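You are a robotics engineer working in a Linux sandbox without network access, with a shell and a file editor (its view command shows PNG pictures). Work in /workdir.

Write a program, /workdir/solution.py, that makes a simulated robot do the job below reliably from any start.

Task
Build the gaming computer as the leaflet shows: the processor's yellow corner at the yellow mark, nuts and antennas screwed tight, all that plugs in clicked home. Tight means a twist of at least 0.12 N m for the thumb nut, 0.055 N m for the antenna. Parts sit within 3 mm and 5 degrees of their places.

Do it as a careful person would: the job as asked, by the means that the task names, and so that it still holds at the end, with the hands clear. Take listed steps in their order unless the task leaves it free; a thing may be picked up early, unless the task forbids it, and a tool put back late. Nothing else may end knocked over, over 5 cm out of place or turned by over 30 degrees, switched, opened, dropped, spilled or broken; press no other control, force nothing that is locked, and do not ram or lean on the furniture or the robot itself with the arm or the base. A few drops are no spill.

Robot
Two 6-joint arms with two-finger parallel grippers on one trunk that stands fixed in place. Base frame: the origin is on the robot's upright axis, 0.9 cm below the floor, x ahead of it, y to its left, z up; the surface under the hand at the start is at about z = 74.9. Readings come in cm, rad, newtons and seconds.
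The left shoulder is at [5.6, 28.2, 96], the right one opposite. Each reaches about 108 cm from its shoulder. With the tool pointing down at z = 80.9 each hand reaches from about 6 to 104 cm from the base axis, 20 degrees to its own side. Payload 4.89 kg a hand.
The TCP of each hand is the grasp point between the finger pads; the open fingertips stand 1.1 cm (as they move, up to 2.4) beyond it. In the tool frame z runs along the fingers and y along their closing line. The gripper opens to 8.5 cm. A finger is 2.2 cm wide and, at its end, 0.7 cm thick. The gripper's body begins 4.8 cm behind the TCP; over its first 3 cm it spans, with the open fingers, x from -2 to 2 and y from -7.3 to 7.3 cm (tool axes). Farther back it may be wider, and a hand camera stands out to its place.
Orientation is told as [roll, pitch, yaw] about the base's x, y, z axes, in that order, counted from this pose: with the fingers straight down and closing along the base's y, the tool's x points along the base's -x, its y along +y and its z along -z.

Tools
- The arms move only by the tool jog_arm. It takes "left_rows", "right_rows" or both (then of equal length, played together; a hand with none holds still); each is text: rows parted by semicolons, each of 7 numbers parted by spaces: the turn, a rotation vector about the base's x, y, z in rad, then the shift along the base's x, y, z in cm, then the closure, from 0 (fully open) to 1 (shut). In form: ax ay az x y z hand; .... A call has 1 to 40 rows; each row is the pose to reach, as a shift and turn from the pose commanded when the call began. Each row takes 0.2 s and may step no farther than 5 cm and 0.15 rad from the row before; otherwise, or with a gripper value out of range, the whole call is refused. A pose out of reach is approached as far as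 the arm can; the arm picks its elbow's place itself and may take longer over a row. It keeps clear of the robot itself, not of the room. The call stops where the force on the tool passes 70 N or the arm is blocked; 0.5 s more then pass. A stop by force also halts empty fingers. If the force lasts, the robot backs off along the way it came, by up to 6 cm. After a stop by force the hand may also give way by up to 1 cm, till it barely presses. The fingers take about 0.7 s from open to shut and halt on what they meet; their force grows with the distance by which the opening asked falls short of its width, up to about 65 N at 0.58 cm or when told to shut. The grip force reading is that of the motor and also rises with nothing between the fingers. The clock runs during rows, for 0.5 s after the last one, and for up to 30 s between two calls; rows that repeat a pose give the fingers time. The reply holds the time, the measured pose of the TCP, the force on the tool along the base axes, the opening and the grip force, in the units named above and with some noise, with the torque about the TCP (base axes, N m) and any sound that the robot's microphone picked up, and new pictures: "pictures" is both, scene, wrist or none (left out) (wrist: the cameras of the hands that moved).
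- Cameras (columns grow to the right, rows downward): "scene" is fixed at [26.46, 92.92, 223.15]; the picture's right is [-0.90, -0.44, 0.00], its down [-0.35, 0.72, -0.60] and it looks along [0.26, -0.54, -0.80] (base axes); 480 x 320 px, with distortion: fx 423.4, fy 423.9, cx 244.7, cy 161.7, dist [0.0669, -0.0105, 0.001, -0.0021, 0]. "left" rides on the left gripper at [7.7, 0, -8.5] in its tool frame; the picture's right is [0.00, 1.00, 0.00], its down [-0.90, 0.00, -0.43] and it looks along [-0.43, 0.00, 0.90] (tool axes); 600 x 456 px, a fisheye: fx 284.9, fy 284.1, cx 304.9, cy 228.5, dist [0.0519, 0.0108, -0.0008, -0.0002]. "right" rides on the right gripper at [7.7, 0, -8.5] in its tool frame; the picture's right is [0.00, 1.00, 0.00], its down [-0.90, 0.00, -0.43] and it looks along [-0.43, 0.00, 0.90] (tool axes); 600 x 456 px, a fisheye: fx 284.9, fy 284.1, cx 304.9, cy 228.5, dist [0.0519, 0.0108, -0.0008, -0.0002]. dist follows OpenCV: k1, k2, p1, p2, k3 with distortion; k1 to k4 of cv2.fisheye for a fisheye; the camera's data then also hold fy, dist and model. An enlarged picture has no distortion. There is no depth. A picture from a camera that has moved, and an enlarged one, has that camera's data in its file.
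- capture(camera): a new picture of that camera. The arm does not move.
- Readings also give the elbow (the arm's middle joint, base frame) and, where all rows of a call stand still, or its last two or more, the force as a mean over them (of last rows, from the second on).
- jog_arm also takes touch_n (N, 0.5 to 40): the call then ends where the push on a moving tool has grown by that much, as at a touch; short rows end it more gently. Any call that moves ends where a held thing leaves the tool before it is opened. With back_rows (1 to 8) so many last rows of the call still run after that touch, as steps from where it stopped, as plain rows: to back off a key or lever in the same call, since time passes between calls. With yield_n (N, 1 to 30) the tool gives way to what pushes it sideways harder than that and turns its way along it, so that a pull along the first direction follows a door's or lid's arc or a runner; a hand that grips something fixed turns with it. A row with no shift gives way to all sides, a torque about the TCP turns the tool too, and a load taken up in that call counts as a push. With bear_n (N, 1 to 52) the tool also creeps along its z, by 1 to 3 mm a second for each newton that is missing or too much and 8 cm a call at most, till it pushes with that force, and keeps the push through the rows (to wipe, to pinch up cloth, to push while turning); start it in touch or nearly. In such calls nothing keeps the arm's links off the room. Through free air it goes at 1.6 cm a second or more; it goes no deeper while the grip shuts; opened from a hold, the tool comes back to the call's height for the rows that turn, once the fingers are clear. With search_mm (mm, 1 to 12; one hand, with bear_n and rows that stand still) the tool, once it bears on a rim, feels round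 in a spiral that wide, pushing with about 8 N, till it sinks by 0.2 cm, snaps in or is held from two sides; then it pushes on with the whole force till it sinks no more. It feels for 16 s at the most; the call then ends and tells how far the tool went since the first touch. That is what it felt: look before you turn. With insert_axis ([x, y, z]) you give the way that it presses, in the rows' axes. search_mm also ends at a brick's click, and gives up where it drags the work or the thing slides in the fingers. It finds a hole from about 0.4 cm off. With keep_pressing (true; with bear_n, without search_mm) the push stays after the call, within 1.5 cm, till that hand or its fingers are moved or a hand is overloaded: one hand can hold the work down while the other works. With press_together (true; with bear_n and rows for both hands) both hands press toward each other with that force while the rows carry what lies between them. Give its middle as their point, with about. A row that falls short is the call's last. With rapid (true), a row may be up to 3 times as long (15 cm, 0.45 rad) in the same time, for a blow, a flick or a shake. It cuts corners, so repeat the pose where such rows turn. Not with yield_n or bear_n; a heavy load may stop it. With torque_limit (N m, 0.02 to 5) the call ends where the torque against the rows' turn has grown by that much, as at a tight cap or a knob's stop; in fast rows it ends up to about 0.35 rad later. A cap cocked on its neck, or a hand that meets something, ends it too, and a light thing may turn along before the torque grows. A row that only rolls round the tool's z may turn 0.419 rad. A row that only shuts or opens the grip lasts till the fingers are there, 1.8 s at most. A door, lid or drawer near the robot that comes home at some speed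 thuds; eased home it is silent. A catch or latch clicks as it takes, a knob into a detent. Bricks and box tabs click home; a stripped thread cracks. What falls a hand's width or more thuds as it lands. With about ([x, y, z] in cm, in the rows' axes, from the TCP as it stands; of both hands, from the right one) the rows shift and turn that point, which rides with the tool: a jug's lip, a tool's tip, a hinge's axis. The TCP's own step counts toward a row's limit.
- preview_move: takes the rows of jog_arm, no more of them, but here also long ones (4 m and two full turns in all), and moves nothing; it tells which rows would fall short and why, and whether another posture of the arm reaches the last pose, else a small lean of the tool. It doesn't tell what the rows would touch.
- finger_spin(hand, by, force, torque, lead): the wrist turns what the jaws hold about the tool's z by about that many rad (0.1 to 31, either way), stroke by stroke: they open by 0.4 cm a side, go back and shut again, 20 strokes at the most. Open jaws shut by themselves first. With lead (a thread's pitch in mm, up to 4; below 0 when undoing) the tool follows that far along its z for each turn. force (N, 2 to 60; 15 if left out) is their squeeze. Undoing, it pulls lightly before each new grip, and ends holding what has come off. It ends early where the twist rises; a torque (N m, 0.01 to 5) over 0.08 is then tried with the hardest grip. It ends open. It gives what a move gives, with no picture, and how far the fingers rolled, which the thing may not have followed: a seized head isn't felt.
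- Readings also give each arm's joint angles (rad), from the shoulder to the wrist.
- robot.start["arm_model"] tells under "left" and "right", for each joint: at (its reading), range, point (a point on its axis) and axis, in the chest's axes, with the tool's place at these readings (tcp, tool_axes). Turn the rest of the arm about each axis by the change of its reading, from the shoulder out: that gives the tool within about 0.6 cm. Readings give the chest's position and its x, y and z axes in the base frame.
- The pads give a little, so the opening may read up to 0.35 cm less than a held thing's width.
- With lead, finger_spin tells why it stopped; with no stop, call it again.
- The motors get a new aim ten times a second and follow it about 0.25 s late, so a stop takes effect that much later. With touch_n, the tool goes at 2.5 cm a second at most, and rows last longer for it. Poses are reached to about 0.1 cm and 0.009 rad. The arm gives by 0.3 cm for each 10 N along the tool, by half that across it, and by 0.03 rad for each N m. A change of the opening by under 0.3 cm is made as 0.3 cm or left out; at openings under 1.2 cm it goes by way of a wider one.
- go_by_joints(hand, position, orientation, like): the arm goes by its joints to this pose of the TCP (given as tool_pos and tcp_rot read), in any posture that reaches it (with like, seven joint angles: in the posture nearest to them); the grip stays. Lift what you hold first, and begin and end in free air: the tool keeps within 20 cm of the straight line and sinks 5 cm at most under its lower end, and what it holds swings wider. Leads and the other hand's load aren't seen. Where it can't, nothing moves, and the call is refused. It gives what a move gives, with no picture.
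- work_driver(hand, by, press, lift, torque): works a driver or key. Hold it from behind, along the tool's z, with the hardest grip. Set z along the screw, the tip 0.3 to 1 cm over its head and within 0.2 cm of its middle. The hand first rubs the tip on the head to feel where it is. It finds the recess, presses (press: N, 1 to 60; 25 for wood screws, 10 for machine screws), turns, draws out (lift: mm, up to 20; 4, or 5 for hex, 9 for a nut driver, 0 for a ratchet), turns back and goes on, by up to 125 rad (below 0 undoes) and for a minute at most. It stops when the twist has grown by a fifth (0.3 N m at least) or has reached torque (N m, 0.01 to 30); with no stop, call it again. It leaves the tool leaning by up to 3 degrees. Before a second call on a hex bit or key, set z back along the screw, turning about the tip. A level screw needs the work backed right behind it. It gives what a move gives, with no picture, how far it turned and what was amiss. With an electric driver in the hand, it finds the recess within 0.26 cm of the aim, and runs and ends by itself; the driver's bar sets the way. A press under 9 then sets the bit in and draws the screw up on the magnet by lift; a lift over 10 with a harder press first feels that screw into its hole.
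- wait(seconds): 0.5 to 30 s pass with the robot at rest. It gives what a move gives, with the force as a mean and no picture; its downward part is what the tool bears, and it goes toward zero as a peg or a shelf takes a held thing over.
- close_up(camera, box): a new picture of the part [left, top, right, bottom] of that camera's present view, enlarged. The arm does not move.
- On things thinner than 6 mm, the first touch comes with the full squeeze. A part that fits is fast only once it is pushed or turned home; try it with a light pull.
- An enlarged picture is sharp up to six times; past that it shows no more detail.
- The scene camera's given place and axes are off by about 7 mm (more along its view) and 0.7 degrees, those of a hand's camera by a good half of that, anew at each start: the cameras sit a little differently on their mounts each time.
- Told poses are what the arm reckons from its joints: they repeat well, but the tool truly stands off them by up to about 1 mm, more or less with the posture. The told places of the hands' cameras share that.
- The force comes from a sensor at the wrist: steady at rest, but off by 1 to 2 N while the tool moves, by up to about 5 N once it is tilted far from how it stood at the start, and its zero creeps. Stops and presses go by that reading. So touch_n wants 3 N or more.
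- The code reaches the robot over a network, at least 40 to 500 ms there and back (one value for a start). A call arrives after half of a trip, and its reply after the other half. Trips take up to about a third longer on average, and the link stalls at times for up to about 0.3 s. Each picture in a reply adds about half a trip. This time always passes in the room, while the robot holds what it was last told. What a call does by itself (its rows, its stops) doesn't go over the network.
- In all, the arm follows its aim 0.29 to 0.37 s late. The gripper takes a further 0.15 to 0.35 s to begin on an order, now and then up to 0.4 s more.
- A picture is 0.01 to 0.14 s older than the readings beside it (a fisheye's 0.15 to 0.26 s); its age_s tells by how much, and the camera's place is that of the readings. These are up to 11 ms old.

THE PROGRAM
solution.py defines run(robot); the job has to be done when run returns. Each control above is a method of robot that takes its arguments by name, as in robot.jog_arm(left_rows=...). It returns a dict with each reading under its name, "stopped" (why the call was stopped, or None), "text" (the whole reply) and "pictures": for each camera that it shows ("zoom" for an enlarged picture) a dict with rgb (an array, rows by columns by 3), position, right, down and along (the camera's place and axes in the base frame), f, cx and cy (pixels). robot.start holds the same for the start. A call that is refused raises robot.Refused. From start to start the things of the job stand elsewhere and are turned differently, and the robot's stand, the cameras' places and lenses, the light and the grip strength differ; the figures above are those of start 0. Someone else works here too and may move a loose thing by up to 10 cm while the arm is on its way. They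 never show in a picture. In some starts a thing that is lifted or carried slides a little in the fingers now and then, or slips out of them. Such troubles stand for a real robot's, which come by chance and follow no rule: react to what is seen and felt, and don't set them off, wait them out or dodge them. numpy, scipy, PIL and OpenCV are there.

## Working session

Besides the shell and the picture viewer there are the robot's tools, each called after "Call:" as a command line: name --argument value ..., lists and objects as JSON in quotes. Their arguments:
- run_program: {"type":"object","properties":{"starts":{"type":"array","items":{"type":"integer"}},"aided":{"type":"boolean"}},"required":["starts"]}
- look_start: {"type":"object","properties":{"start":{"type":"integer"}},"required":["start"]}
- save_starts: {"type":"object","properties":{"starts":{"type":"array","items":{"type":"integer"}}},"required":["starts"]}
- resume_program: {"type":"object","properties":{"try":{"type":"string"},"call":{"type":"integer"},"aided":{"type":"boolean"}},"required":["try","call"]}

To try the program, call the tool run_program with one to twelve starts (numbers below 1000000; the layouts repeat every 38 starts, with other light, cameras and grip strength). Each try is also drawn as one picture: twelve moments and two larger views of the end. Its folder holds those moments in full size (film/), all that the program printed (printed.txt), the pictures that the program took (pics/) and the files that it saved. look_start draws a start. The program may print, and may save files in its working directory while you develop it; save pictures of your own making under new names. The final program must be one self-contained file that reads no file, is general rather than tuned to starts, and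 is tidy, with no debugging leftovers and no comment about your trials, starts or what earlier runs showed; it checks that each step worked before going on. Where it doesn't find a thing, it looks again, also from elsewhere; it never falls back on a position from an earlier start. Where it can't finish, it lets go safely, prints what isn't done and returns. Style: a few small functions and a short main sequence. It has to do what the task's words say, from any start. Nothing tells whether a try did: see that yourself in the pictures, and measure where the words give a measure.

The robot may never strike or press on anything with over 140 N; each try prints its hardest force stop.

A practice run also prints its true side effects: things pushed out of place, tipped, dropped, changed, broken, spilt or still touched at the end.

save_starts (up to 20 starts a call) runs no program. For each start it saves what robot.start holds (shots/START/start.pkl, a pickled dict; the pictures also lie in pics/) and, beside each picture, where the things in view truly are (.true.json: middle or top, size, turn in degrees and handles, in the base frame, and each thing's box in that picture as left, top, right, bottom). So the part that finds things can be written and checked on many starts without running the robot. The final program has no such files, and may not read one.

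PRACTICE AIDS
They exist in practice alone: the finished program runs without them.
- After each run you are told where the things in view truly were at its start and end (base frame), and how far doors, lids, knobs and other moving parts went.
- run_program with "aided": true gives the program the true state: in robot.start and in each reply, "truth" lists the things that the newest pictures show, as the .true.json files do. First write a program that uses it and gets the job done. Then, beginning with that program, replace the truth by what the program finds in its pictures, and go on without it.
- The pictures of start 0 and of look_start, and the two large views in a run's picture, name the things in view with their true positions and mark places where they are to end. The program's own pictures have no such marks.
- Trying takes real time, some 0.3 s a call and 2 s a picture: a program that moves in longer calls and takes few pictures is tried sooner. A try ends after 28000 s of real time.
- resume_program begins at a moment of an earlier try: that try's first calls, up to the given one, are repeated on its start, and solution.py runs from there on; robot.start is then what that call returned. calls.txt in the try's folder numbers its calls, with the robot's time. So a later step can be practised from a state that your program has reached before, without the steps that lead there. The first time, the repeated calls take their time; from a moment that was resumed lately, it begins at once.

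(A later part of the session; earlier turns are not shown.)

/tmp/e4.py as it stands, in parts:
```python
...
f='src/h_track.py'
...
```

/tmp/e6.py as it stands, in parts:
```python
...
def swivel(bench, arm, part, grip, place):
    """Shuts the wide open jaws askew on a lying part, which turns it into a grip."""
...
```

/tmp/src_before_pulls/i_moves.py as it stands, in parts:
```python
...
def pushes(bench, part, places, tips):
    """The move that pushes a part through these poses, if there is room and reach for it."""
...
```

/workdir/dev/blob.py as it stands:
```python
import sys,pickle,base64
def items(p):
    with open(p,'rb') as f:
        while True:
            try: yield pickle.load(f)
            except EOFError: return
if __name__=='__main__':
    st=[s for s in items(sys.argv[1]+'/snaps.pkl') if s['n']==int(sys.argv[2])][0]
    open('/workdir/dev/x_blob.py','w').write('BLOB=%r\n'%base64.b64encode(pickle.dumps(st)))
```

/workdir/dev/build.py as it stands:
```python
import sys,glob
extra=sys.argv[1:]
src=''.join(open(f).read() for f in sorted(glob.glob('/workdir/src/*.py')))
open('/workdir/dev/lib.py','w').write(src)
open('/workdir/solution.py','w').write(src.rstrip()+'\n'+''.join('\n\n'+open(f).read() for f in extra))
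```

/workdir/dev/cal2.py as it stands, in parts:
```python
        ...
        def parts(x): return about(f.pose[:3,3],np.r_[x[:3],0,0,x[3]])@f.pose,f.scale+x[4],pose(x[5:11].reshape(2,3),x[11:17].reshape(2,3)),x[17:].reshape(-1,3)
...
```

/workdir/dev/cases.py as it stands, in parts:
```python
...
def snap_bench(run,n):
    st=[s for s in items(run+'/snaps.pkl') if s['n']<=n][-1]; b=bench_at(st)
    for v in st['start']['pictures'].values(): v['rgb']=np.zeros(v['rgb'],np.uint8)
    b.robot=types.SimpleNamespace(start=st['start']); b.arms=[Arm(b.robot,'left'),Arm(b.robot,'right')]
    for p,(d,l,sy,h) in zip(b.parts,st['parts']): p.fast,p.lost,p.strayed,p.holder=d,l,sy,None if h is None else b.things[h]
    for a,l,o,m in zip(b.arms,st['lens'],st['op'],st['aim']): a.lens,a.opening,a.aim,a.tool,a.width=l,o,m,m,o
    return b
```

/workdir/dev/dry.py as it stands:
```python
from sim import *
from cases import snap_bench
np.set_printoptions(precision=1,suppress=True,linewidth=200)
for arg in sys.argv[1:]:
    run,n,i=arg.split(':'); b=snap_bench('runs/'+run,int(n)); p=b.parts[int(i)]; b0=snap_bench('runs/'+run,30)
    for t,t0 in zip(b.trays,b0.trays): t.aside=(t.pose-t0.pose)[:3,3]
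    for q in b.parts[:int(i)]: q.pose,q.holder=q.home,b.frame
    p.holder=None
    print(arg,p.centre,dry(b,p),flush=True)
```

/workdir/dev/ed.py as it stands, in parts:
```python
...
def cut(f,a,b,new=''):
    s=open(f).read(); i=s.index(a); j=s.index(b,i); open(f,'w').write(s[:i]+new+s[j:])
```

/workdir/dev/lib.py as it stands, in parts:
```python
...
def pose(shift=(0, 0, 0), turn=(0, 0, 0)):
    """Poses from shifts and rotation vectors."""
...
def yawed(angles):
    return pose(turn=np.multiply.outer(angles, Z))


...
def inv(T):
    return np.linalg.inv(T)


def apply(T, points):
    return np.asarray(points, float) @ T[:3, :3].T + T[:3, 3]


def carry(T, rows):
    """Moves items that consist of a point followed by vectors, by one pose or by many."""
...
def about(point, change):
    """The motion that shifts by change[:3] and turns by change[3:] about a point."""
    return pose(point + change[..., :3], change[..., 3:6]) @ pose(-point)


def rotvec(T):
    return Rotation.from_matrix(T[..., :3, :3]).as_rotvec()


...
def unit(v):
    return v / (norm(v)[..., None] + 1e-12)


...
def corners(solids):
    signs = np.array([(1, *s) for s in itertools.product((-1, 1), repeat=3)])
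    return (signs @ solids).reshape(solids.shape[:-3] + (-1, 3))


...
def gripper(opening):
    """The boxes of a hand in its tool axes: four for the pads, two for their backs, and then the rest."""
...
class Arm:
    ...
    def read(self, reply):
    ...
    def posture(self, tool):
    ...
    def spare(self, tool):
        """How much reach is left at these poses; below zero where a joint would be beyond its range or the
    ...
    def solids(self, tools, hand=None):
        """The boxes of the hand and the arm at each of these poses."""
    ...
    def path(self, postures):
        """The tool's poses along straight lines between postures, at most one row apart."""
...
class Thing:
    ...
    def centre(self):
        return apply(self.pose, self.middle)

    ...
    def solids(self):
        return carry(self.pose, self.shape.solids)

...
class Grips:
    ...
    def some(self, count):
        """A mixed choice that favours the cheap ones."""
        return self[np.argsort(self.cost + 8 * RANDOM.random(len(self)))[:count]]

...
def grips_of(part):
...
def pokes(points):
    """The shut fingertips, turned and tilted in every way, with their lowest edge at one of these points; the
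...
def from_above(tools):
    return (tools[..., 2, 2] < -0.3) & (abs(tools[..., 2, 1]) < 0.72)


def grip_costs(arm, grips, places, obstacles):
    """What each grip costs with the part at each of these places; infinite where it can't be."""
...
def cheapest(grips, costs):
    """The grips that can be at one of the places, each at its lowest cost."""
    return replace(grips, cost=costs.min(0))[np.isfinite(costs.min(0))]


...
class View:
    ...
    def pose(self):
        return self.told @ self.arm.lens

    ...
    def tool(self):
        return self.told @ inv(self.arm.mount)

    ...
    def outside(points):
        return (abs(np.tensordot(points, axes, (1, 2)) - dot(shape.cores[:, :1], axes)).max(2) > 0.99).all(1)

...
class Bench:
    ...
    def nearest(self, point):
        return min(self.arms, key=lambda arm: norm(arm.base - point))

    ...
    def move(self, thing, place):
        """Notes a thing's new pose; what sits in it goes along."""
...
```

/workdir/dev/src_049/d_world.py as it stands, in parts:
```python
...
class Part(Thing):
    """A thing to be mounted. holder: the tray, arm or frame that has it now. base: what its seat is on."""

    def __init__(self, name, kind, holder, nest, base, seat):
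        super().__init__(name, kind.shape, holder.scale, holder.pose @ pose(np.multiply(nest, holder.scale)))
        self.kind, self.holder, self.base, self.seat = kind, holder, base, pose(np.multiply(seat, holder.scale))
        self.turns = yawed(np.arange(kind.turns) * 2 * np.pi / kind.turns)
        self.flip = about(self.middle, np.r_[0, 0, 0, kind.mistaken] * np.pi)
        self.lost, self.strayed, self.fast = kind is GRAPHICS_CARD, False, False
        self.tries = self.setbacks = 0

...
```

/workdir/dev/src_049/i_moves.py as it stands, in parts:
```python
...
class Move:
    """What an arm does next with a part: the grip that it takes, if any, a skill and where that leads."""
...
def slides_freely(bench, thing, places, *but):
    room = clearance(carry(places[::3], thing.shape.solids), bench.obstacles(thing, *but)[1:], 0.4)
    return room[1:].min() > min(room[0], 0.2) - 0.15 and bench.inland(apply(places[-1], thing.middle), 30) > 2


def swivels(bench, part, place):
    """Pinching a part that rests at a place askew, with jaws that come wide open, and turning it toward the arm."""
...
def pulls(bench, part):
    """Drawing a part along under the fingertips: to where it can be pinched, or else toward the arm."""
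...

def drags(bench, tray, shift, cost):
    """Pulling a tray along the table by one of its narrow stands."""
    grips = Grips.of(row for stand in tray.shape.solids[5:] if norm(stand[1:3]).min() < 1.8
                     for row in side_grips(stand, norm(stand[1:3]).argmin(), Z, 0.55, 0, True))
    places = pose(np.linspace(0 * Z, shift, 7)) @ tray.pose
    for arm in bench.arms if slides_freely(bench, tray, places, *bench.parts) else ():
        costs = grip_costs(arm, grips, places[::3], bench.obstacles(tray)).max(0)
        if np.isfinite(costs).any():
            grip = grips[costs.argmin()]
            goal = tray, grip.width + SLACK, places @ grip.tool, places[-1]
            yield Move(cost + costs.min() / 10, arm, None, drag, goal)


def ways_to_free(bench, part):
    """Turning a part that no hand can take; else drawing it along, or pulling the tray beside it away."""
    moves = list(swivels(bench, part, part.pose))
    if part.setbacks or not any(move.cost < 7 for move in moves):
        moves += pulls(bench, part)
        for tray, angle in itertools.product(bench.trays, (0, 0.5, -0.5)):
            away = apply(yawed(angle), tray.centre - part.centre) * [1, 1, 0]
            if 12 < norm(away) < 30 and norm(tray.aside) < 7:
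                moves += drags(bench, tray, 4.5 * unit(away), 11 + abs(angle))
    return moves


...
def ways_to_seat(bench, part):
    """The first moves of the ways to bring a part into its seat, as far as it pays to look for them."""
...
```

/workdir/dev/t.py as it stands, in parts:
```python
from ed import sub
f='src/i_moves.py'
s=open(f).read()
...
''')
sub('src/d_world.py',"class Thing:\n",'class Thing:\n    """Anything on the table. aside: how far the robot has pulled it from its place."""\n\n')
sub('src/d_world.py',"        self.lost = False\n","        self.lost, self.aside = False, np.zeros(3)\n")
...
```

```bash
cd /workdir; sed -n '/===== first memory/,/===== graphics/p' runs/050_start2602/log.txt | grep -E "plan|watch|in_grip|aside|height|bear_n|offset|TROUBLE|miss" | cut -c1-170; grep adjust runs/050_start2602/log.txt; echo; sed -n '/===== graphics/,$p' runs/050_start2400/log.txt | grep -E "plan|bear_n|snap|touch_n=3" | cut -c1-150 | head -32
```

```text
plan right mount .1 z [0. 0. -1.] w .68
watch first memory stick .64/.87 .63/.90 [-.07 -.01 -0.] [-0. -0. .1] TRUE [-.01 -.08 .04] tilt 0
watch first memory stick .62/.91 .61/.86 [-0. .04 -.01] [-0. 0. 0.] TRUE [-.01 -.12 .05] tilt 0
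watch frame .52/1.01 [-.03 .02 -.04] [0. 0. 0.] TRUE [.11 -.12 -.33] tilt 0
in_grip .38/.83 [-.01 0. -.04] [-.3 -.3 .1] TRUE [-.02 -.16 .13] tilt 1
aside .51/1.02 .50/1.01 [0. 0. 0.] [0. -0. -0.] TRUE [.07 -.16 .09] tilt 0
in_grip .31/.75 [-.01 0. -.01] [-.1 -.1 .1] TRUE [.08 -.16 .11] tilt 0
watch frame .45/.82 [-.02 -.06 -.03] [0. 0. 0.] TRUE [.13 -.06 -.31] tilt 0
in_grip .37/.79 [-.01 0. 0.] [-.1 -.1 0.] TRUE [0. -.18 .04] tilt 0
45 108s r 6 bear_n=4.7 [85.05 -1.39 81.27] F [.7 1.4 4.2] Mz .0 w .76 45.9 
height [.03 .72 .01]
46 116s r 36 bear_n=4.7 [85.05 -1.43 81.14] F [-.8 -.7 3.4] Mz .01 w .76 45.2 
height [.04 .59 .01]
47 118s r 6 bear_n=22 [85.03 -1.44 80.99] F [-.5 -1.6 22.6] Mz .02 w .76 45.5 
height [.04 .44 .01]
48 120s r 6 bear_n=37 [85. -1.43 80.56] F [-2.6 -.8 31.7] Mz .04 w .76 45.5 {'heard': 'snap'}
height [.03 .01 .01]
49 122s r 6 bear_n=1.5 [85.03 -1.4 80.56] F [-.1 .4 .3] Mz .01 w .71 45.5 
height [.03 .01 0.]
plan right mount .1 z [0. 0. -1.] w .68
watch second memory stick .61/.85 .60/.88 [-.05 .04 -0.] [-0. -0. .2] TRUE [.02 -.14 .04] tilt 0
watch second memory stick .61/1.16 .59/1.16 [-.02 -.05 -.01] [0. -0. -0.] TRUE [.04 -.1 .05] tilt 0
watch frame .50/.99 [-.04 -.07 .01] [0. 0. -.1] TRUE [.07 -.09 -.32] tilt 0
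in_grip .47/.92 [-0. -.01 -.06] [-.4 -.3 -0.] TRUE [.02 -.09 .17] tilt 0
aside .48/1.01 .44/.97 [0. 0. 0.] [-0. -0. -0.] TRUE [.12 -.11 .11] tilt 0
in_grip .40/.84 [-0. -0. -.02] [-.1 -.1 0.] TRUE [.12 -.11 .13] tilt 0
watch frame .51/.87 [0. .01 .01] [0. 0. 0.] TRUE [.07 -.1 -.32] tilt 0
in_grip .45/.88 [-.01 .01 -.01] [0. -0. -.1] TRUE [.09 -.09 .06] tilt 0
72 167s r 6 bear_n=5.1 [82.76 -3.2 81.27] F [-.3 .2 4.8] Mz .01 w .71 45.9 
height [.03 .72 0.]
73 175s r 36 bear_n=5.1 [82.75 -3.27 81.11] F [-1.5 -.5 5.6] Mz .01 w .76 45.1 
height [.07 .56 0.]
74 177s r 6 bear_n=22 [82.73 -3.27 81.] F [-2.2 -1.6 20.6] Mz -.01 w .76 46.0 
height [.05 .45 .01]
75 179s r 6 bear_n=37 [82.74 -3.26 80.56] F [-2.2 -.7 32.5] Mz .0 w .76 46.4 {'heard': 'snap'}
height [.04 .01 .01]
76 181s r 6 bear_n=1.5 [82.77 -3.24 80.56] F [-.5 -.2 2.7] Mz .0 w .71 45.3 
height [.05 .01 0.]
adjust .46 .42 .43 .51 .44 .35 .38 .40 .73 .65 k 1.0244 TRUE [.07 -.09 -.37] tilt 0
adjust .46 .43 .45 .51 .45 .35 .38 .40 .75 .65 k 1.0243 TRUE [.07 -.09 -.37] tilt 0

snap 78
snap 97
plan right drag 11.0 
snap 105
snap 108
snap 116
plan right pull 9.0 
121 379s r 25 touch_n=3 [103.99 -8.56 78.09] F [.3 -.3 1.7] Mz .03 w .0 39.6 row 8 (right hand): touch 
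122 381s r 6 bear_n=6.7 [103.98 -8.57 78.07] F [-.9 -.7 7.1] Mz .01 w .0 39.8 
123 383s r 6 bear_n=6.7 [101.37 -1.07 77.7] F [-.3 -.3 .9] Mz .0 w .0 38.2 
snap 126
snap 135
plan right pull 9.0 
140 457s r 25 touch_n=3 [104.04 -8.53 78.1] F [.4 -.2 1.9] Mz .0 w .0 40.1 row 8 (right hand): touch 
141 459s r 6 bear_n=7.9 [104.03 -8.53 78.08] F [-1.2 -.4 8.4] Mz -.02 w .0 39.3 
142 461s r 6 bear_n=7.9 [101.45 -.96 77.61] F [-.4 -1.2 .9] Mz .05 w .0 40.5 
snap 145
snap 154
plan right pull 8.7 
159 537s r 25 touch_n=3 [104.13 -8.58 78.08] F [.6 -.5 2.1] Mz .05 w .0 39.6 row 7 (right hand): touch 
160 539s r 6 bear_n=8.9 [104.12 -8.59 78.06] F [-1.2 -1.3 8.8] Mz .07 w .0 39.6 
161 542s r 6 bear_n=8.9 [101.53 -.99 77.55] F [-.4 -.8 .9] Mz .03 w .0 37.6 
snap 164
snap 168
snap 178
plan right pull 9.1 
183 634s r 26 touch_n=3 [104.03 -8.58 78.09] F [.1 -.4 2.5] Mz .02 w .0 39.4 row 9 (right hand): touch 
184 636s r 6 bear_n=10.8 [104.01 -8.58 78.07] F [-2.1 -1.2 10.4] Mz .03 w .0 39.9 
185 638s r 6 bear_n=10.8 [101.38 -1.05 77.38] F [-.4 -.9 1.3] Mz .05 w .0 38.7 
snap 188
snap 197
plan right pull 8.7 
```

```bash
cd /workdir && grep -n -A6 "^MEMORY" src/b_shapes.py; sed -n '/^class Kind/,/^PROCESSOR/p' src/b_shapes.py | head -40; python - <<'E'
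L=[l.split() for l in open('/workdir/runs/049_start2602/calls.txt')]
L=[(int(l[0]),float(l[1]),l[3]) for l in L if l[0].isdigit()]
import os
P=sorted(int(f.split('_')[0]) for f in os.listdir('/workdir/runs/049_start2602/pics') if f.endswith('zoom.png'))
C=[l[0] for l in L if l[2]=='close_up']; print(len(P),len(C)); M=dict(zip(C,P))
s=''
for a,b in zip(L,L[1:]):
    if 1020<b[0]<1240: s+=(' [%d]'%M[b[0]] if b[2]=='close_up' else ' %.1f'%(b[1]-a[1]))
print(s)
E
```

```text
168:MEMORY = Kind(
169-    joined(block(0, 0, 0.66, 13.33, 0.66, 3.62, "red", 0.13), hull(-0.37, 0.37, -5, 5, 0, 3.9),
170-           block(0, 0, 0.74, 10.05, 3.12, 3.9, "white", 0.05),
171-           block(0, -2.81, 0.13, 7.71, 0, 0.66, "yellow"), block(0, 4.01, 0.13, 5.31, 0, 0.66, "yellow")),
172-    ((0, 0, 1.3, 0),), 0.54, 0.35,
173-    mistaken=(0, 0, 1), telltales=tuple(dots((x, 1.2, 0.25), 0.4 * Y) for x in (-0.08, 0.08)))
174-SOUND_CARD = Kind(
class Kind:
    """A sort of part, upright with the origin under its middle.

    grips: which of its boxes the jaws take to mount it, along which axis, how deep from its top, and at what cost.
    mouth: how high over home it meets its seat. rests: how high it may stay once it has gone in by a light push.
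    turns: in how many ways it fits. torque: the twist that counts as tight. thread: a turn that surely runs it down.
    mistaken: the axis of a half turn after which it looks much the same but doesn't fit.
    telltales: rows of points on it that cross a notch, lettering or blades, but not after that half turn.
    sure: the least score in the pictures that nothing else on the table gets."""
    shape: Shape
    grips: tuple
    mouth: float
    rests: float
    turns: int = 1
    clicks: bool = True
    torque: float = 0
    thread: float = 0
    mistaken: tuple = (0, 0, 0)
    telltales: tuple = ()
    sure: float = 0.62


PROCESSOR = Kind(
229 229
 [1082] [1083] 2.1 1.1 1.9 7.9 1.9 1.9 1.9 1.5 [1093] [1094] 5.9 [1096] 5.5 3.3 [1099] [1100] 2.3 1.1 1.9 7.9 1.9 1.8 2.0 1.5 [1109] [1110] 9.5 1.1 [1113] 8.8 1.1 3.0 [1117] [1118] 2.1 1.1 1.9 7.9 1.9 1.9 1.9 5.7 6.1 [1129] 7.8 5.5 [1132] [1133] 7.4 [1135] 6.0 3.1 [1138] [1139] 2.1 1.1 1.9 7.9 1.9 1.9 1.9 1.5 [1148] [1149] 7.5 [1151] 7.2 3.2 [1154] [1155] 2.1 1.1 1.9 7.9 1.9 1.9 1.9 3.8 6.3 1.5 3.2 3.5 [1169] 1.9 [1171] 1.4 2.1 1.7 2.1 3.3 [1177] [1178] 7.6 [1180] 7.0 3.1 [1183] [1184] 2.1 1.1 1.9 7.9 1.9 1.9 1.9 1.5 [1193] [1194] 6.9 1.5 5.9 1.3 5.3 [1201] 5.3 3.0 [1204] [1205] 2.0 1.1 1.9 7.9 1.9 1.9 1.9 1.5 [1214] [1215] 9.6 [1217] 7.8 3.1 [1220] [1221] 2.1 1.1 1.9 7.9 1.9 1.9 1.9 6.1 5.9 [1231] 7.6 5.3 [1234] [1235] 7.7 [1238] 7.0 3.1 [1241] [1242] 2.0 1.2 1.8 7.9 1.9 1.9 1.9 1.5 [1251] [1252] 7.7 [1254] 7.3 3.1 [1257] [1258] 2.1 1.1 1.9 7.9 1.9 1.9 1.9 1.5 1.5 1.1 5.3 4.6 [1271] 8.6 [1273] 30.5 [1276] 3.7 [1278] 14.8 [1280] 2.0 [1282] 1.3 1.5 1.5 2.1 8.7 1.9 [1289] 4.7 [1291] 4.4 6.5 4.5 1.5 1.3 2.3 4.5 4.3 [1300] [1301] 5.5 [1303] 5.2 3.0 [1306]
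```

```bash
cd /workdir && wc -l dev/sim.py dev/card2.py dev/dry.py dev/plan.py && cat dev/card2.py | cut -c1-220; sed -n 1,30p dev/plan.py | cut -c1-220; sed -n '/^def about/,/^def rotvec/p;/^def clearance/,/^def separation/p' src/a_geom.py
```

```text
  37 dev/sim.py
  30 dev/card2.py
   9 dev/dry.py
   6 dev/plan.py
  82 total
from layout import *
C=pickle.load(open('dev/cards.pk','rb'))
def scene(s):
    k,frame,trays,parts,arms=layout(s); g=parts[11]; extra=[]
    if s in C: g.pose=C[s]['card']; extra=[Thing('l',LEAFLET,1.01,C[s]['leaflet'])]
    for p in parts[:11]: p.pose=frame.pose@p.seat; p.done=True
    obs=np.concatenate([box(40,200,-99,99,0,frame.pose[2,3])[None]]+[t.solids for t in [frame,*trays.values(),*parts,*extra] if t is not g])
    return k,g,obs,arms
def cands(k,yaws,rolls):
    out=[]
    for off,tilt,sg,bite,yw,rl in itertools.product((-7,-6.2,-5.4,-3,0,3,5.4,6.2,7),np.radians(np.arange(-70,71,10)),(1,-1),(1.0,1.9),yaws,rolls):
        w=(5.97 if abs(off)>5 else 6.8)*k; al=np.sin(tilt)*X-np.cos(tilt)*Y
        mid=np.array([off*k,.39*k-bite+1.1*(np.cos(tilt)+abs(np.sin(tilt))),6.8*k-w/2]); op=min(8.5,w+.7+abs(yw)*.08+abs(rl)*.05)
        T=about(mid,np.radians([0,0,0,rl,yw,0]))@from_axes(np.cross(sg*Z,al),sg*Z,al,mid+(1.1-fingertip(w))*al)
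        out.append((T,op,w,(off,round(np.degrees(tilt)),sg,bite,yw,rl)))
    return out
if __name__=='__main__':
 for s in (1,3,4,6,7,8,10,11,12,13,14,15,16,17,19,20,21,22,23,24):
    k,g,obs,arms=scene(s); A=arms[1]; res=[]
    def test(P,c):
        T=P@np.array([x[0] for x in c]); sp=A.spare(pose(2*Z)@T); sp=np.minimum(sp,A.spare(T)); ok=np.nonzero(sp>-6)[0]
        if not len(ok): return '--'
        H=np.array([np.concatenate([gripper(c[i][1]),gripper(c[i][2])[:2]]) for i in ok]); cl=clearance(A.solids(T[ok],H),obs,.5); ok=ok[cl>.1]
        if not len(ok): return '--'
        i=ok[sp[ok].argmax()]; return '%.0f'%sp[i]+(str(c[i][3][:2]).replace(' ','') if sp[i]>0 and P is g.pose else '')
    c0=cands(k,[0],[0]); res=[test(g.pose,c0),'y15',test(g.pose,cands(k,[-15,15],[0])),'r10',test(g.pose,cands(k,[0],[-10,10])),'yr',test(g.pose,cands(k,[-15,15],[-8,8])),'|']
    ax=unit(g.pose[:3,0]*[1,1,0]); ax*=np.sign(ax[1])
    for e in(-1,1):
        res+=[test(about(g.centre+7*e*ax,np.radians([0,0,0,0,0,a*e]))@g.pose,c0) for a in(15,30,45,60)]+['|']
    print(s,*res,flush=True)
from cases import *
import time
for arg in sys.argv[1:]:
    run,n,i=arg.split(':'); b=snap_bench('runs/'+run,int(n)); p=b.parts[int(i)]; t0=time.time()
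    M=sorted(ways_to_seat(b,p),key=lambda m:m.cost)
    print(arg,p.name,p.centre,p.pose[2,:3],['%s %s %.1f'%(m.arm.side,m.skill.__name__,m.cost) for m in M[:3]],'%.0fs'%(time.time()-t0))
def about(point, change):
    """The motion that shifts by change[:3] and turns by change[3:] about a point."""
    return pose(point + change[..., :3], change[..., 3:6]) @ pose(-point)


def rotvec(T):
def clearance(movers, obstacles, enough=1.5):
    """For each set of boxes in movers, its distance from the obstacle boxes (a box: its middle and half axes)."""
    result = np.full(len(movers), float(enough))
    axes, halves = unit(obstacles[:, 1:]), norm(obstacles[:, 1:])
    for first in range(0, len(movers), 200):
        chunk = movers[first:first + 200]
        local = np.tensordot(chunk[:, :, 0], axes, (2, 2)) - dot(obstacles[:, :1], axes)
        rough = norm(np.maximum(abs(local) - halves, 0)) - norm(norm(chunk[:, :, 1:]))[..., None]
        i, j, n = np.nonzero(rough < enough)
        spans, apart = np.concatenate([chunk[i, j, 1:], obstacles[n, 1:]], 1), chunk[i, j, :1] - obstacles[n, :1]
        near = separation(unit(spans), spans, apart) < enough
        i, spans, apart = i[near], spans[near], apart[near]
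        crossed = np.cross(spans[:, :3, None], spans[:, None, 3:]).reshape(-1, 9, 3) + 1e-6 * X
        np.minimum.at(result, first + i, separation(unit(np.concatenate([spans, crossed], 1)), spans, apart))
    return result


def separation(directions, spans, apart):
```

```bash
cd /workdir && cat dev/ed.py && python - <<'E'
import sys; sys.path.insert(0,'dev')
def sub(f,a,b):
    s=open('src/'+f).read(); assert s.count(a)==1,(a,s.count(a)); open('src/'+f,'w').write(s.replace(a,b))
sub('i_moves.py','''def drags(bench, tray, shift, cost):''','''def nudged(part, points):
    """The poses through which a lying part slides while a finger leads one point of it along these points."""
    places = [part.pose]
    for point, step in zip(points, np.diff(points, axis=0)):
        lever = (point - apply(places[-1], part.middle)) * [1, 1, 0]
        turn = np.cross(lever, step) / (lever @ lever + part.size @ part.size / 15)
        places.append(about(point, np.r_[step, turn]) @ places[-1])
    return np.array(places)


def reach_left(bench, part, place):
    """How much reach an arm has to spare for the handiest grip of a part at this pose."""
    tools = place @ grips_of(part).tool
    return max(arm.spare(tools[from_above(tools)]).max() for arm in bench.arms)


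def fingertips_beside(bench, part):
    """Near each corner of a lying part: a point of its side, the way into that side, an arm, and the ways to set
    its shut fingertips just outside."""
    middle, halves = part.solids[0, 0], part.solids[0, 1:]
    level = halves[np.argsort(abs(unit(halves)[:, 2]))[:2]] * [1, 1, 0]
    low = middle * [1, 1, 0] + (corners(part.solids)[:, 2].min() + 0.5) * Z
    for arm, (out, along), side, end in itertools.product(bench.arms, (level, level[::-1]), (1, -1), (1, -1)):
        point, inward = low + side * out + 0.7 * end * along, -side * unit(out)
        tips = pokes([point - 2 * inward])
        tips = cheapest(tips, grip_costs(arm, tips, pose([0 * Z, 2 * Z]), bench.obstacles()).max(0)[None])
        if len(tips):
            yield point, inward, arm, tips


def nudges(bench, part):
    """Pushing a part by its side: to where it can be pinched, or else so that an end of it gets handier."""
    obstacles, reach = bench.obstacles(part), reach_left(bench, part, part.pose)
    for point, inward, arm, tips in fingertips_beside(bench, part):
        for angle, length in itertools.product((0, 0.35, -0.35), (1.5, 3, 5)):
            way = apply(yawed(angle), inward)
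            places = nudged(part, np.linspace(point, point + length * way, 7))
            motion = pose(np.linspace(0 * way, (length + 0.7) * way, 10))
            gain = reach_left(bench, part, places[-1]) - reach
            if gain > 0.3 and slides_freely(bench, part, places):
                costs = grip_costs(arm, tips, motion[::3], obstacles).max(0)
                if np.isfinite(costs).any():
                    onward = [swivel.cost + 3 + 0.1 * length for swivel in swivels(bench, part, places[-1])]
                    cost = min([13 - 0.4 * gain, *onward]) + costs.min() / 30
                    yield Move(cost, arm, None, shove, (0, motion @ tips.tool[costs.argmin()], places[-1]))


def drags(bench, tray, shift, cost):''')
E
python dev/build.py; sed -n 1,40p dev/cases.py | cut -c1-240; for r in 043_start881 043_start960 043_start1121 043_start761 038_start191 038_start194 038_start197 038_start200 039_start131 035_start120; do echo $r $(grep -E "^snap|^plan .* (pull|drag|shove)" runs/$r/log.txt | grep -B1 "^plan" | tr '\n' ' '); done
```

```text
def sub(f,a,b):
    s=open(f).read(); assert a in s,(f,a); open(f,'w').write(s.replace(a,b))
def cut(f,a,b,new=''):
    s=open(f).read(); i=s.index(a); j=s.index(b,i); open(f,'w').write(s[:i]+new+s[j:])
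import sys,os,glob,json,pickle,types
sys.path.insert(0,'/workdir/dev')
from lib import *
from blob import items
np.set_printoptions(precision=3,suppress=True,linewidth=200)
ARM=types.SimpleNamespace(lens=np.eye(4))
@functools.lru_cache(None)
def files(run):
    ns=[int(l.split()[0]) for l in open(run+'/calls.txt') if 'close_up' in l]; fs=sorted(glob.glob(run+'/pics/*zoom.png'),key=lambda f:int(f.split('/')[-1].split('_')[0]))
    return dict(zip(ns[::-1],fs[::-1])) if 'resum' in run else dict(zip(ns,fs))
def view_of(run,v):
    n,P,f,m,bl=v; fs=[files(run)[n]]
    V=View(dict(rgb=np.ascontiguousarray(cv2.imread(fs[0])[...,::-1]),f=f,cx=m[0],cy=m[1],right=P[:3,0],down=P[:3,1],along=P[:3,2],position=P[:3,3]),ARM,bl.astype(float)); V.n=n; return V
def bench_at(c):
    b=Bench.__new__(Bench); k=c['k']; P=c['poses']; b.arms=[]
    b.things=[Thing('frame',FRAME,k,P[0]),Thing('leaflet',LEAFLET,1,P[1]),Thing('left tray',LEFT_TRAY,k,P[2]),Thing('right tray',RIGHT_TRAY,k,P[3])]; b.frame=b.things[0]; b.trays=b.things[2:]
    b.parts=parts_in(dict(left=b.things[2],right=b.things[3]),b.frame); b.things+=b.parts
    for p,T in zip(b.parts,P[4:]):
        p.pose=T
        if p.offset[0]<.5 and p.offset[1]<.7: p.holder=b.frame; p.fast=True
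    return b
def cases(run,name=''):
    return [c for c in items(run+'/cases.pkl') if name in c['name']]

@functools.lru_cache(None)
def lens_of(run): return next(items(run+'/snaps.pkl'))['lens']
@functools.lru_cache(None)
def sides(run):
    S={}
    for l in open(run+'/log.txt'):
        w=l.split()
        if w[0].isdigit() and w[1].endswith('s'): S[int(w[0])]=w[2]
    return S
def view_at(run,n):
    j=json.load(open(files(run)[n][:-3]+'json')); S=sides(run); sd=S[max(k for k in S if k<n)]
    return view_of(run,(n,camera_pose(j)@lens_of(run)[sd=='r'],j['f'],(j['cx'],j['cy']),carry(camera_pose(j)@inv(from_axes(Y,[-.9,0,-.43],[-.43,0,.9],[7.7,0,-8.5])),gripper(8.5))))

def snap_bench(run,n):
    st=[s for s in items(run+'/snaps.pkl') if s['n']<=n][-1]; b=bench_at(st)
    for v in st['start']['pictures'].values(): v['rgb']=np.zeros(v['rgb'],np.uint8)
043_start881 snap 653 plan left drag 11.5 -- snap 673 plan right pull 7.5 -- snap 692 plan right shove 4.0 -- snap 743 plan left drag -5.0
043_start960 snap 699 plan right drag 11.0 -- snap 718 plan right pull 9.9 -- snap 737 plan right shove 6.2 -- snap 788 plan right drag -5.0
043_start1121 snap 906 plan right drag 11.0 -- snap 925 plan right pull 6.9 -- snap 946 plan right shove 3.4 -- snap 997 plan right drag -5.0
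043_start761 snap 748 plan right pull 6.0
038_start191 snap 616 plan right pull 5.6
038_start194 snap 934 plan right drag 11.0 -- snap 954 plan right pull 7.9 -- snap 973 plan right shove 4.2 -- snap 1025 plan right drag -5.0
038_start197 snap 626 plan left drag 11.5 -- snap 647 plan right pull 7.5 -- snap 666 plan right shove 4.4 -- snap 717 plan left drag -5.0
038_start200 snap 665 plan right drag 11.0 -- snap 684 plan right pull 10.3 -- snap 703 plan right pull 9.9 -- snap 724 plan right shove 6.7 -- snap 779 plan right drag -5.0
039_start131 snap 106 plan left pull 6.2 -- snap 137 plan left drag 11.0 -- snap 160 plan left pull 12.3 -- snap 354 plan left drag -5.0
035_start120 snap 834 plan right drag 11.0 -- snap 853 plan right drag 11.0 -- snap 872 plan right pull 10.1 -- snap 891 plan right pull 10.3 -- snap 912 plan left shove 7.0 -- snap 980 plan right drag -5.0
```

```bash
cd /workdir && cat > dev/nud.py <<'E'
from cases import *
import time
for arg in sys.argv[1:]:
    run,n=arg.split(':'); b=snap_bench('runs/'+run,int(n)); p=b.parts[11]; t0=time.time()
    for q in b.parts[:11]: q.pose=q.home; q.holder=b.frame; q.fast=True
    M=sorted(nudges(b,p),key=lambda m:m.cost)
    print(arg,p.centre.round(1),'reach %.1f'%reach_left(b,p,p.pose),'n',len(M),['%s %.1f d%s turn %.0f r%.1f'%(m.arm.side,m.cost,(apply(m.goal[2],p.middle)-p.centre)[:2].round(1),np.degrees(rotvec(m.goal[2]@inv(p.pose))[2]),reach_left(b,p,m.goal[2])) for m in M[:3]],'beside',[(a.side[0],(pt-p.centre)[:2].round(0).tolist(),len(t)) for pt,i,a,t in fingertips_beside(b,p)],'%.0fs'%(time.time()-t0),flush=True)
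E
nproc; for a in 050_start2400:97 050_start2400:116 050_start2400:250 043_start881:673 043_start960:718 043_start1121:925 043_start761:748 038_start191:616 038_start194:954 038_start200:684 039_start131:106 035_start120:872; do echo $a; done | OMP_NUM_THREADS=1 OPENBLAS_NUM_THREADS=1 xargs -P4 -n1 python dev/nud.py
```

```text
2
050_start2400:97 [105.9  -7.7  75.3] reach -7.3 n 0 [] beside [('l', [-4.0, 6.0], 2), ('r', [-4.0, 6.0], 5)] 2s
050_start2400:116 [105.5  -7.9  74.6] reach -4.5 n 4 ['right 12.4 d[ 1. -2.] turn 12 r-2.8', 'left 12.5 d[ 1. -2.] turn 12 r-2.8', 'right 12.7 d[ 0.5 -1. ] turn 6 r-3.6'] beside [('l', [-4.0, 6.0], 6), ('l', [-4.0, 4.0], 4), ('r', [-4.0, 6.0], 7), ('r', [-4.0, 4.0], 31)] 2s
050_start2400:250 [99.7 -6.7 74.5] reach 1.6 n 13 ['right 5.4 d[-1.5  3.5] turn 19 r9.0', 'right 5.9 d[-2.2  4.3] turn 8 r7.3', 'right 6.7 d[-0.9  2.2] turn 11 r6.1'] beside [('l', [-4.0, 4.0], 38), ('l', [-4.0, 6.0], 26), ('l', [-0.0, 7.0], 9), ('r', [-4.0, 4.0], 83), ('r', [-0.0, -7.0], 6), ('r', [3.0, -6.0], 7), ('r', [-4.0, 6.0], 15), ('r', [-0.0, 7.0], 7)] 8s
043_start960:718 [105.2 -23.1  76.2] reach -8.6 n 19 ['right 7.6 d[0.9 0.6] turn -19 r-2.6', 'right 9.0 d[ 1.3 -0.4] turn -18 r-3.5', 'right 10.5 d[0.1 3.9] turn -18 r-2.1'] beside [('r', [-2.0, 7.0], 6), ('r', [3.0, -7.0], 7), ('r', [-1.0, -8.0], 25), ('r', [-3.0, 5.0], 16), ('r', [-2.0, -6.0], 29)] 5s
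043_start1121:925 [104.7 -20.   75.3] reach -5.4 n 14 ['right 6.5 d[0.8 3.7] turn -19 r2.0', 'right 7.3 d[0.4 2.4] turn -11 r-0.9', 'right 7.4 d[0.5 0.1] turn -10 r-1.4'] beside [('r', [-2.0, 5.0], 6), ('r', [-3.0, -5.0], 28), ('r', [-1.0, 7.0], 2), ('r', [2.0, -7.0], 20), ('r', [-2.0, -7.0], 47)] 6s
043_start881:673 [101.6 -12.   74.2] reach -4.6 n 41 ['right 6.0 d[ 2.2 -0.7] turn -29 r3.8', 'right 6.5 d[0.9 0.3] turn -19 r1.1', 'left 6.5 d[0.9 0.3] turn -19 r1.1'] beside [('l', [-3.0, 7.0], 16), ('l', [-4.0, 5.0], 14), ('r', [-2.0, -8.0], 52), ('r', [3.0, -7.0], 27), ('r', [-3.0, 7.0], 8), ('r', [-3.0, -6.0], 74), ('r', [-4.0, 5.0], 53)] 12s
038_start194:954 [107.9 -30.7  74.5] reach -6.6 n 9 ['right 7.1 d[1.2 3.6] turn -19 r0.5', 'right 8.9 d[0.7 2.3] turn -11 r-2.2', 'right 11.3 d[0.3 1.2] turn -5 r-4.6'] beside [('r', [1.0, -7.0], 19), ('r', [-3.0, -7.0], 37), ('r', [-1.0, 5.0], 2), ('r', [-3.0, -4.0], 23)] 4s
038_start200:684 [105.8 -22.9  76.3] reach -9.0 n 15 ['right 9.9 d[ 1.8 -0.7] turn 31 r-0.9', 'right 11.1 d[1.6 2.8] turn 25 r-4.1', 'right 11.2 d[ 1.4 -3.6] turn 18 r-4.3'] beside [('r', [-3.0, 7.0], 6), ('r', [0.0, -8.0], 18), ('r', [-4.0, 5.0], 13), ('r', [-1.0, -6.0], 21)] 5s
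043_start761:748 [101.6 -26.1  76.9] reach -5.0 n 23 ['right 6.0 d[ 1.1 -3.2] turn 21 r0.0', 'right 7.1 d[1.4 0.9] turn -32 r6.0', 'right 9.3 d[ 2.2 -0.7] turn -29 r4.3'] beside [('r', [-2.0, -8.0], 3), ('r', [3.0, -7.0], 1), ('r', [-3.0, 7.0], 45), ('r', [1.0, 7.0], 21), ('r', [-4.0, 5.0], 90)] 9s
038_start191:616 [101.4 -25.6  76.9] reach -4.4 n 21 ['right 6.5 d[1.4 0.9] turn -31 r6.6', 'right 8.6 d[ 1.1 -3.3] turn 21 r-0.1', 'right 9.1 d[ 0.6 -2.1] turn 12 r-3.5'] beside [('r', [-2.0, -8.0], 3), ('r', [-3.0, 7.0], 45), ('r', [1.0, 7.0], 21), ('r', [-4.0, 5.0], 95)] 9s
039_start131:106 [ 97.8 -24.   76.9] reach -1.0 n 2 ['right 5.5 d[ 0.4 -1.3] turn 4 r0.1', 'right 5.8 d[ 0.2 -1.4] turn 2 r-0.2'] beside [('r', [-1.0, 7.0], 4), ('r', [-3.0, 6.0], 5), ('r', [-2.0, 4.0], 36)] 4s
035_start120:872 [106.7  -8.   74.6] reach -5.5 n 6 ['right 12.1 d[ 1.6 -3. ] turn 22 r-2.9', 'right 12.2 d[0.5 0.1] turn 10 r-3.2', 'right 12.3 d[0.6 0.6] turn 9 r-3.4'] beside [('l', [-4.0, 6.0], 4), ('l', [-4.0, 4.0], 3), ('r', [-4.0, 6.0], 5), ('r', [-2.0, -6.0], 19), ('r', [-4.0, 4.0], 26)] 1s
```

```bash
cd /workdir && python - <<'E'
import sys; sys.path.insert(0,'dev')
from ed import *
sub('src/i_moves.py','''    """Turning a part that no hand can take; else drawing it along, or pulling the tray beside it away."""
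''','''    """Turning a part that no hand can take; else drawing or pushing it along, or pulling the tray beside it away."""
''')
sub('src/i_moves.py','''        moves += pulls(bench, part)
''','''        moves += [*pulls(bench, part), *(nudges(bench, part) if part.skids else ())]
''')
sub('src/i_moves.py','''*onward]) + costs.min() / 30
            yield Move(cost, arm, None, pull,''','''*onward]) + costs.min() / 30 + 10 * part.skids
            yield Move(cost, arm, None, pull,''')
sub('src/d_world.py','self.tries = self.setbacks = 0','self.tries = self.setbacks = self.skids = 0')
sub('src/d_world.py','''base: what its seat is on."""''','''base: what its seat is on.
    skids: how often the fingertips have failed to draw it along."""''')
E
python dev/build.py; cat > dev/nud2.py <<'E'
from cases import *
import time,lib
lib.pulls=lambda b,p:[]
for arg in sys.argv[1:]:
    run,n=arg.split(':'); b=snap_bench('runs/'+run,int(n)); p=b.parts[11]; t0=time.time(); p.skids=1; p.setbacks=1; p.holder=None
    first=snap_bench('runs/'+run,60)
    for t,u in zip(b.trays,first.trays): t.aside=(t.pose-u.pose)[:3,3]; t.jostled=True
    for q in b.parts[:11]: q.pose=q.home; q.holder=b.frame; q.fast=True
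    out=[]
    for step in range(9):
        M=sorted(ways_to_seat(b,p),key=lambda m:m.cost)
        if not M: out.append('STUCK'); break
        m=M[0]; nm=m.skill.__name__
        if nm=='shove': nm='nudge' if m.goal[0]==0 else 'swivel'; p.pose=m.goal[2]
        elif nm=='drag': b.move(m.goal[0],m.goal[3])
        out.append('%s %s %.1f %s yaw %.0f r%.1f'%(m.arm.side[0],nm,m.cost,p.centre[:2].round(1),np.degrees(np.arctan2(p.pose[1,0],p.pose[0,0])),reach_left(b,p,p.pose)))
        if nm not in('nudge','swivel','drag'): break
    print(arg,' | '.join(out),'%.0fs'%(time.time()-t0),flush=True)
E
for a in 050_start2400:116 043_start881:673 043_start960:718 043_start1121:925 043_start761:748 038_start191:616 038_start194:954 038_start200:684 039_start131:106 035_start120:872; do echo $a; done | OMP_NUM_THREADS=1 OPENBLAS_NUM_THREADS=1 xargs -P2 -n1 python dev/nud2.py
```

```text
043_start881:673 r nudge 6.0 [103.8 -12.8] yaw -112 r3.8 | r hand_over 6.6 [103.8 -12.8] yaw -112 r3.8 8s
050_start2400:116 r drag 11.0 [105.5  -7.9] yaw -74 r-4.5 | r nudge 11.5 [106.5  -7.8] yaw -55 r-0.5 | STUCK 8s
043_start1121:925 r nudge 6.5 [105.5 -16.3] yaw 67 r2.0 | r hand_over 7.1 [105.5 -16.3] yaw 67 r2.0 7s
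043_start960:718 r nudge 7.6 [106.1 -22.5] yaw 77 r-2.6 | r swivel 4.2 [109.  -23.6] yaw 54 r3.3 | r hand_over 7.1 [109.  -23.6] yaw 54 r3.3 10s
043_start761:748 r nudge 6.0 [102.8 -29.3] yaw -62 r0.0 | r hand_over 7.4 [102.8 -29.3] yaw -62 r0.0 9s
038_start191:616 r nudge 6.5 [102.8 -24.7] yaw -115 r6.6 | r hand_over 12.5 [102.8 -24.7] yaw -115 r6.6 8s
038_start194:954 r nudge 7.1 [109.1 -27.1] yaw 61 r0.5 | r hand_over 8.6 [109.1 -27.1] yaw 61 r0.5 6s
039_start131:106 r swivel 3.0 [ 98.1 -23.8] yaw -50 r6.9 | r hand_over 4.9 [ 98.1 -23.8] yaw -50 r6.9 7s
038_start200:684 r nudge 9.9 [107.6 -23.6] yaw 134 r-0.9 | r nudge 7.2 [110.6 -26. ] yaw 152 r2.8 | r swivel 3.7 [111.7 -23.2] yaw 174 r6.4 | r hand_over 6.8 [111.7 -23.2] yaw 174 r6.4 13s
035_start120:872 r nudge 12.1 [108.4 -11. ] yaw -52 r-2.9 | STUCK 5s
```

```bash
cd /workdir && python - <<'E'
import sys; sys.path.insert(0,'dev')
from ed import *
cut('src/i_moves.py','def nudged(','def drags(','''def nudged(part, place, points):
    """The poses through which a part slides from a place while a finger leads one point of it along these."""
    places = [place]
    for point, step in zip(points, np.diff(points, axis=0)):
        lever = (point - apply(places[-1], part.middle)) * [1, 1, 0]
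        turn = np.cross(lever, step) / (lever @ lever + part.size @ part.size / 15)
        places.append(about(point, np.r_[step, turn]) @ places[-1])
    return np.array(places)


def fingertips_beside(bench, part, place):
    """All round a part that lies at a place: a point of its side, the way into that side, an arm, and the ways
    to set its shut fingertips just outside."""
    solids = carry(place, part.shape.solids)
    obstacles, halves = np.concatenate([bench.obstacles(part), solids]), solids[0, 1:]
    level = halves[np.argsort(abs(unit(halves)[:, 2]))[:2]] * [1, 1, 0]
    low = solids[0, 0] * [1, 1, 0] + (corners(solids)[:, 2].min() + 0.5) * Z
    for arm, (out, along), side, end in itertools.product(bench.arms, (level, level[::-1]), (1, -1), (0.7, 0, -0.7)):
        point, inward = low + side * out + end * along, -side * unit(out)
        tips = pokes([point - 2 * inward])
        tips = cheapest(tips, grip_costs(arm, tips, pose([0 * Z, 2 * Z]), obstacles).max(0)[None]).some(30)
        if len(tips):
            yield point, inward, arm, tips


def nudges(bench, part, place):
    """Pushing a part that lies at a place by its side; the handier that makes it for the nearer arm, the cheaper."""
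    obstacles, taker = bench.obstacles(part), bench.nearest(part.centre)
    for point, inward, arm, tips in fingertips_beside(bench, part, place):
        for angle, length in itertools.product((0, 0.3, -0.3), (1.5, 3, 5)):
            way = apply(yawed(angle), inward)
            places = nudged(part, place, np.linspace(point, point + length * way, 7))
            motion, tools = pose(np.linspace(0 * way, (length + 0.7) * way, 10)), places[-1] @ grips_of(part).tool
            if abs(rotvec(places[-1] @ inv(place))[2] - angle) < 0.55 and slides_freely(bench, part, places):
                costs = grip_costs(arm, tips, motion[::3], obstacles).max(0)
                if np.isfinite(costs).any():
                    cost = 12 - 0.2 * taker.spare(tools[from_above(tools)]).max()
                    yield Move(cost, arm, None, shove, (0, motion @ tips.tool[costs.argmin()], places[-1]))


def first_nudges(bench, part):
    """The first of the fewest pushes that bring a part to where it can be pinched."""
    series = [(move, move) for move in nudges(bench, part, part.pose)]
    for _ in range(4):
        series.sort(key=lambda pushes: pushes[1].cost)
        moves = [replace(first, cost=5 + swivel.cost / 2)
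                 for first, last in series[:20] for swivel in swivels(bench, part, last.goal[2])]
        if moves:
            return moves
        series = [(first, move) for first, last in series[:16:2] for move in nudges(bench, part, last.goal[2])]
    return []


''')
sub('src/i_moves.py','*(nudges(bench, part) if','*(first_nudges(bench, part) if')
sub('dev/nud2.py',' r%.1f','')
sub('dev/nud2.py',',reach_left(b,p,p.pose)','')
E
python dev/build.py; for a in 050_start2400:116 035_start120:872 043_start881:673 043_start960:718 043_start1121:925 043_start761:748 038_start194:954 038_start200:684 ; do echo $a; done | OMP_NUM_THREADS=1 OPENBLAS_NUM_THREADS=1 xargs -P2 -n1 python dev/nud2.py
```

```text
035_start120:872 STUCK 21s
043_start881:673 r nudge 6.2 [103.8 -12.8] yaw -112 | r hand_over 6.6 [103.8 -12.8] yaw -112 7s
043_start960:718 r nudge 7.8 [106.5 -23.5] yaw 78 | r swivel 5.6 [108.8 -24.2] yaw 60 | r hand_over 7.4 [108.8 -24.2] yaw 60 11s
050_start2400:116 r drag 11.0 [105.5  -7.9] yaw -74 | STUCK 46s
043_start1121:925 r nudge 7.1 [104.6 -15.3] yaw 77 | r swivel 4.1 [107.3 -16.3] yaw 54 | r hand_over 6.5 [107.3 -16.3] yaw 54 14s
043_start761:748 r nudge 6.9 [102.3 -30.5] yaw -70 | r swivel 3.9 [103.8 -29.7] yaw -57 | r hand_over 6.5 [103.8 -29.7] yaw -57 15s
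038_start194:954 r nudge 7.8 [108.4 -26. ] yaw 71 | r swivel 5.6 [111.7 -28.1] yaw 39 | r hand_over 6.5 [111.7 -28.1] yaw 39 12s
038_start200:684 r nudge 6.7 [106.5 -27.6] yaw 112 | r nudge 6.7 [108.1 -26.3] yaw 142 | r hand_over 7.8 [108.1 -26.3] yaw 142 19s
```

```bash
cd /workdir && cat > dev/nud3.py <<'E'
from cases import *
run,n=sys.argv[1].split(':'); b=snap_bench('runs/'+run,int(n)); p=b.parts[11]; p.holder=None
for q in b.parts[:11]: q.pose=q.home; q.holder=b.frame; q.fast=True
im=np.full((700,1000,3),255,np.uint8); px=lambda P:np.rint(np.c_[500-10*P[:,1],1300-10*P[:,0]]).astype(np.int32)
def draw(S,c):
    for s in S: cv2.polylines(im,[cv2.convexHull(px(corners(s[None])))],True,c,1)
for t in b.things: draw(t.solids,(0,0,255) if t is p else (120,120,120))
for a in b.arms:
    for r in(100,104,108): cv2.circle(im,tuple(px(a.base[None])[0].tolist()),10*r,(0,160,0),1)
for pt,i,a,t in fingertips_beside(b,p,p.pose):
    T=t.tool[a.spare(t.tool).argmax()]; print(a.side,pt.round(1),i.round(1),len(t),a.spare(T),np.degrees(a.posture(T)[3:]).round())
    cv2.circle(im,tuple(px(pt[None])[0].tolist()),4,(255,0,0),-1)
draw(a.solids(T[None],gripper(0))[0],(255,150,0))
for m in sorted(nudges(b,p,p.pose),key=lambda m:m.cost): P=m.goal[2]; print(m.arm.side,'%.1f'%((12-m.cost)*5),apply(P,p.middle).round(1),np.degrees(np.arctan2(P[1,0],P[0,0])).round())
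cv2.imwrite('dev/m.png',im); print(b.frame.pose[2,3],p.size)
E
python dev/nud3.py 050_start2400:178
```

```text
left [101.4  -1.7  73.9] [ 0.3 -1.  -0. ] 4 1.6784870027141778 [ 36. -10. 167.]
left [103.3  -1.2  73.9] [ 0.3 -1.  -0. ] 1 0.1367778286446253 [ 36. -10. 167.]
left [101.2  -4.   73.9] [ 1.   0.3 -0. ] 1 0.3118968067849721 [ 34. -32. 141.]
right [101.4  -1.7  73.9] [ 0.3 -1.  -0. ] 7 2.5635015705708923 [45. -1. -1.]
right [103.3  -1.2  73.9] [ 0.3 -1.  -0. ] 1 0.6308935580023416 [45. -1. -1.]
right [101.2  -4.   73.9] [ 1.   0.3 -0. ] 16 5.892285129004691 [  46.   29. -155.]
right -8.2 [107.   -8.2  74.5] -92.0
left -9.0 [106.3  -9.1  74.5] -71.0
left -9.0 [106.1  -8.9  74.5] -69.0
left -9.0 [106.6  -9.9  74.5] -63.0
right -9.0 [106.3  -9.1  74.5] -71.0
right -9.0 [107.  -10.2  74.5] -68.0
right -9.0 [108.1 -11.7  74.5] -63.0
right -9.0 [106.4  -9.1  74.5] -74.0
right -9.0 [107.2 -10.3  74.5] -74.0
right -9.0 [108.4 -12.   74.5] -73.0
right -9.0 [106.1  -8.9  74.5] -69.0
right -9.0 [106.6  -9.9  74.5] -63.0
right -9.0 [106.   -9.3  74.5] -74.0
right -9.0 [106.5 -10.7  74.5] -73.0
right -9.0 [107.2 -12.6  74.5] -72.0
right -9.0 [105.9  -9.2  74.5] -71.0
right -9.0 [106.3 -10.5  74.5] -67.0
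right -9.0 [106.4  -8.1  74.5] -83.0
right -9.0 [106.1  -7.7  74.5] -84.0
right -9.0 [106.6  -8.4  74.5] -81.0
right -9.0 [107.5  -8.9  74.5] -88.0
73.47726675914686 [14.075  2.177  6.381]
```

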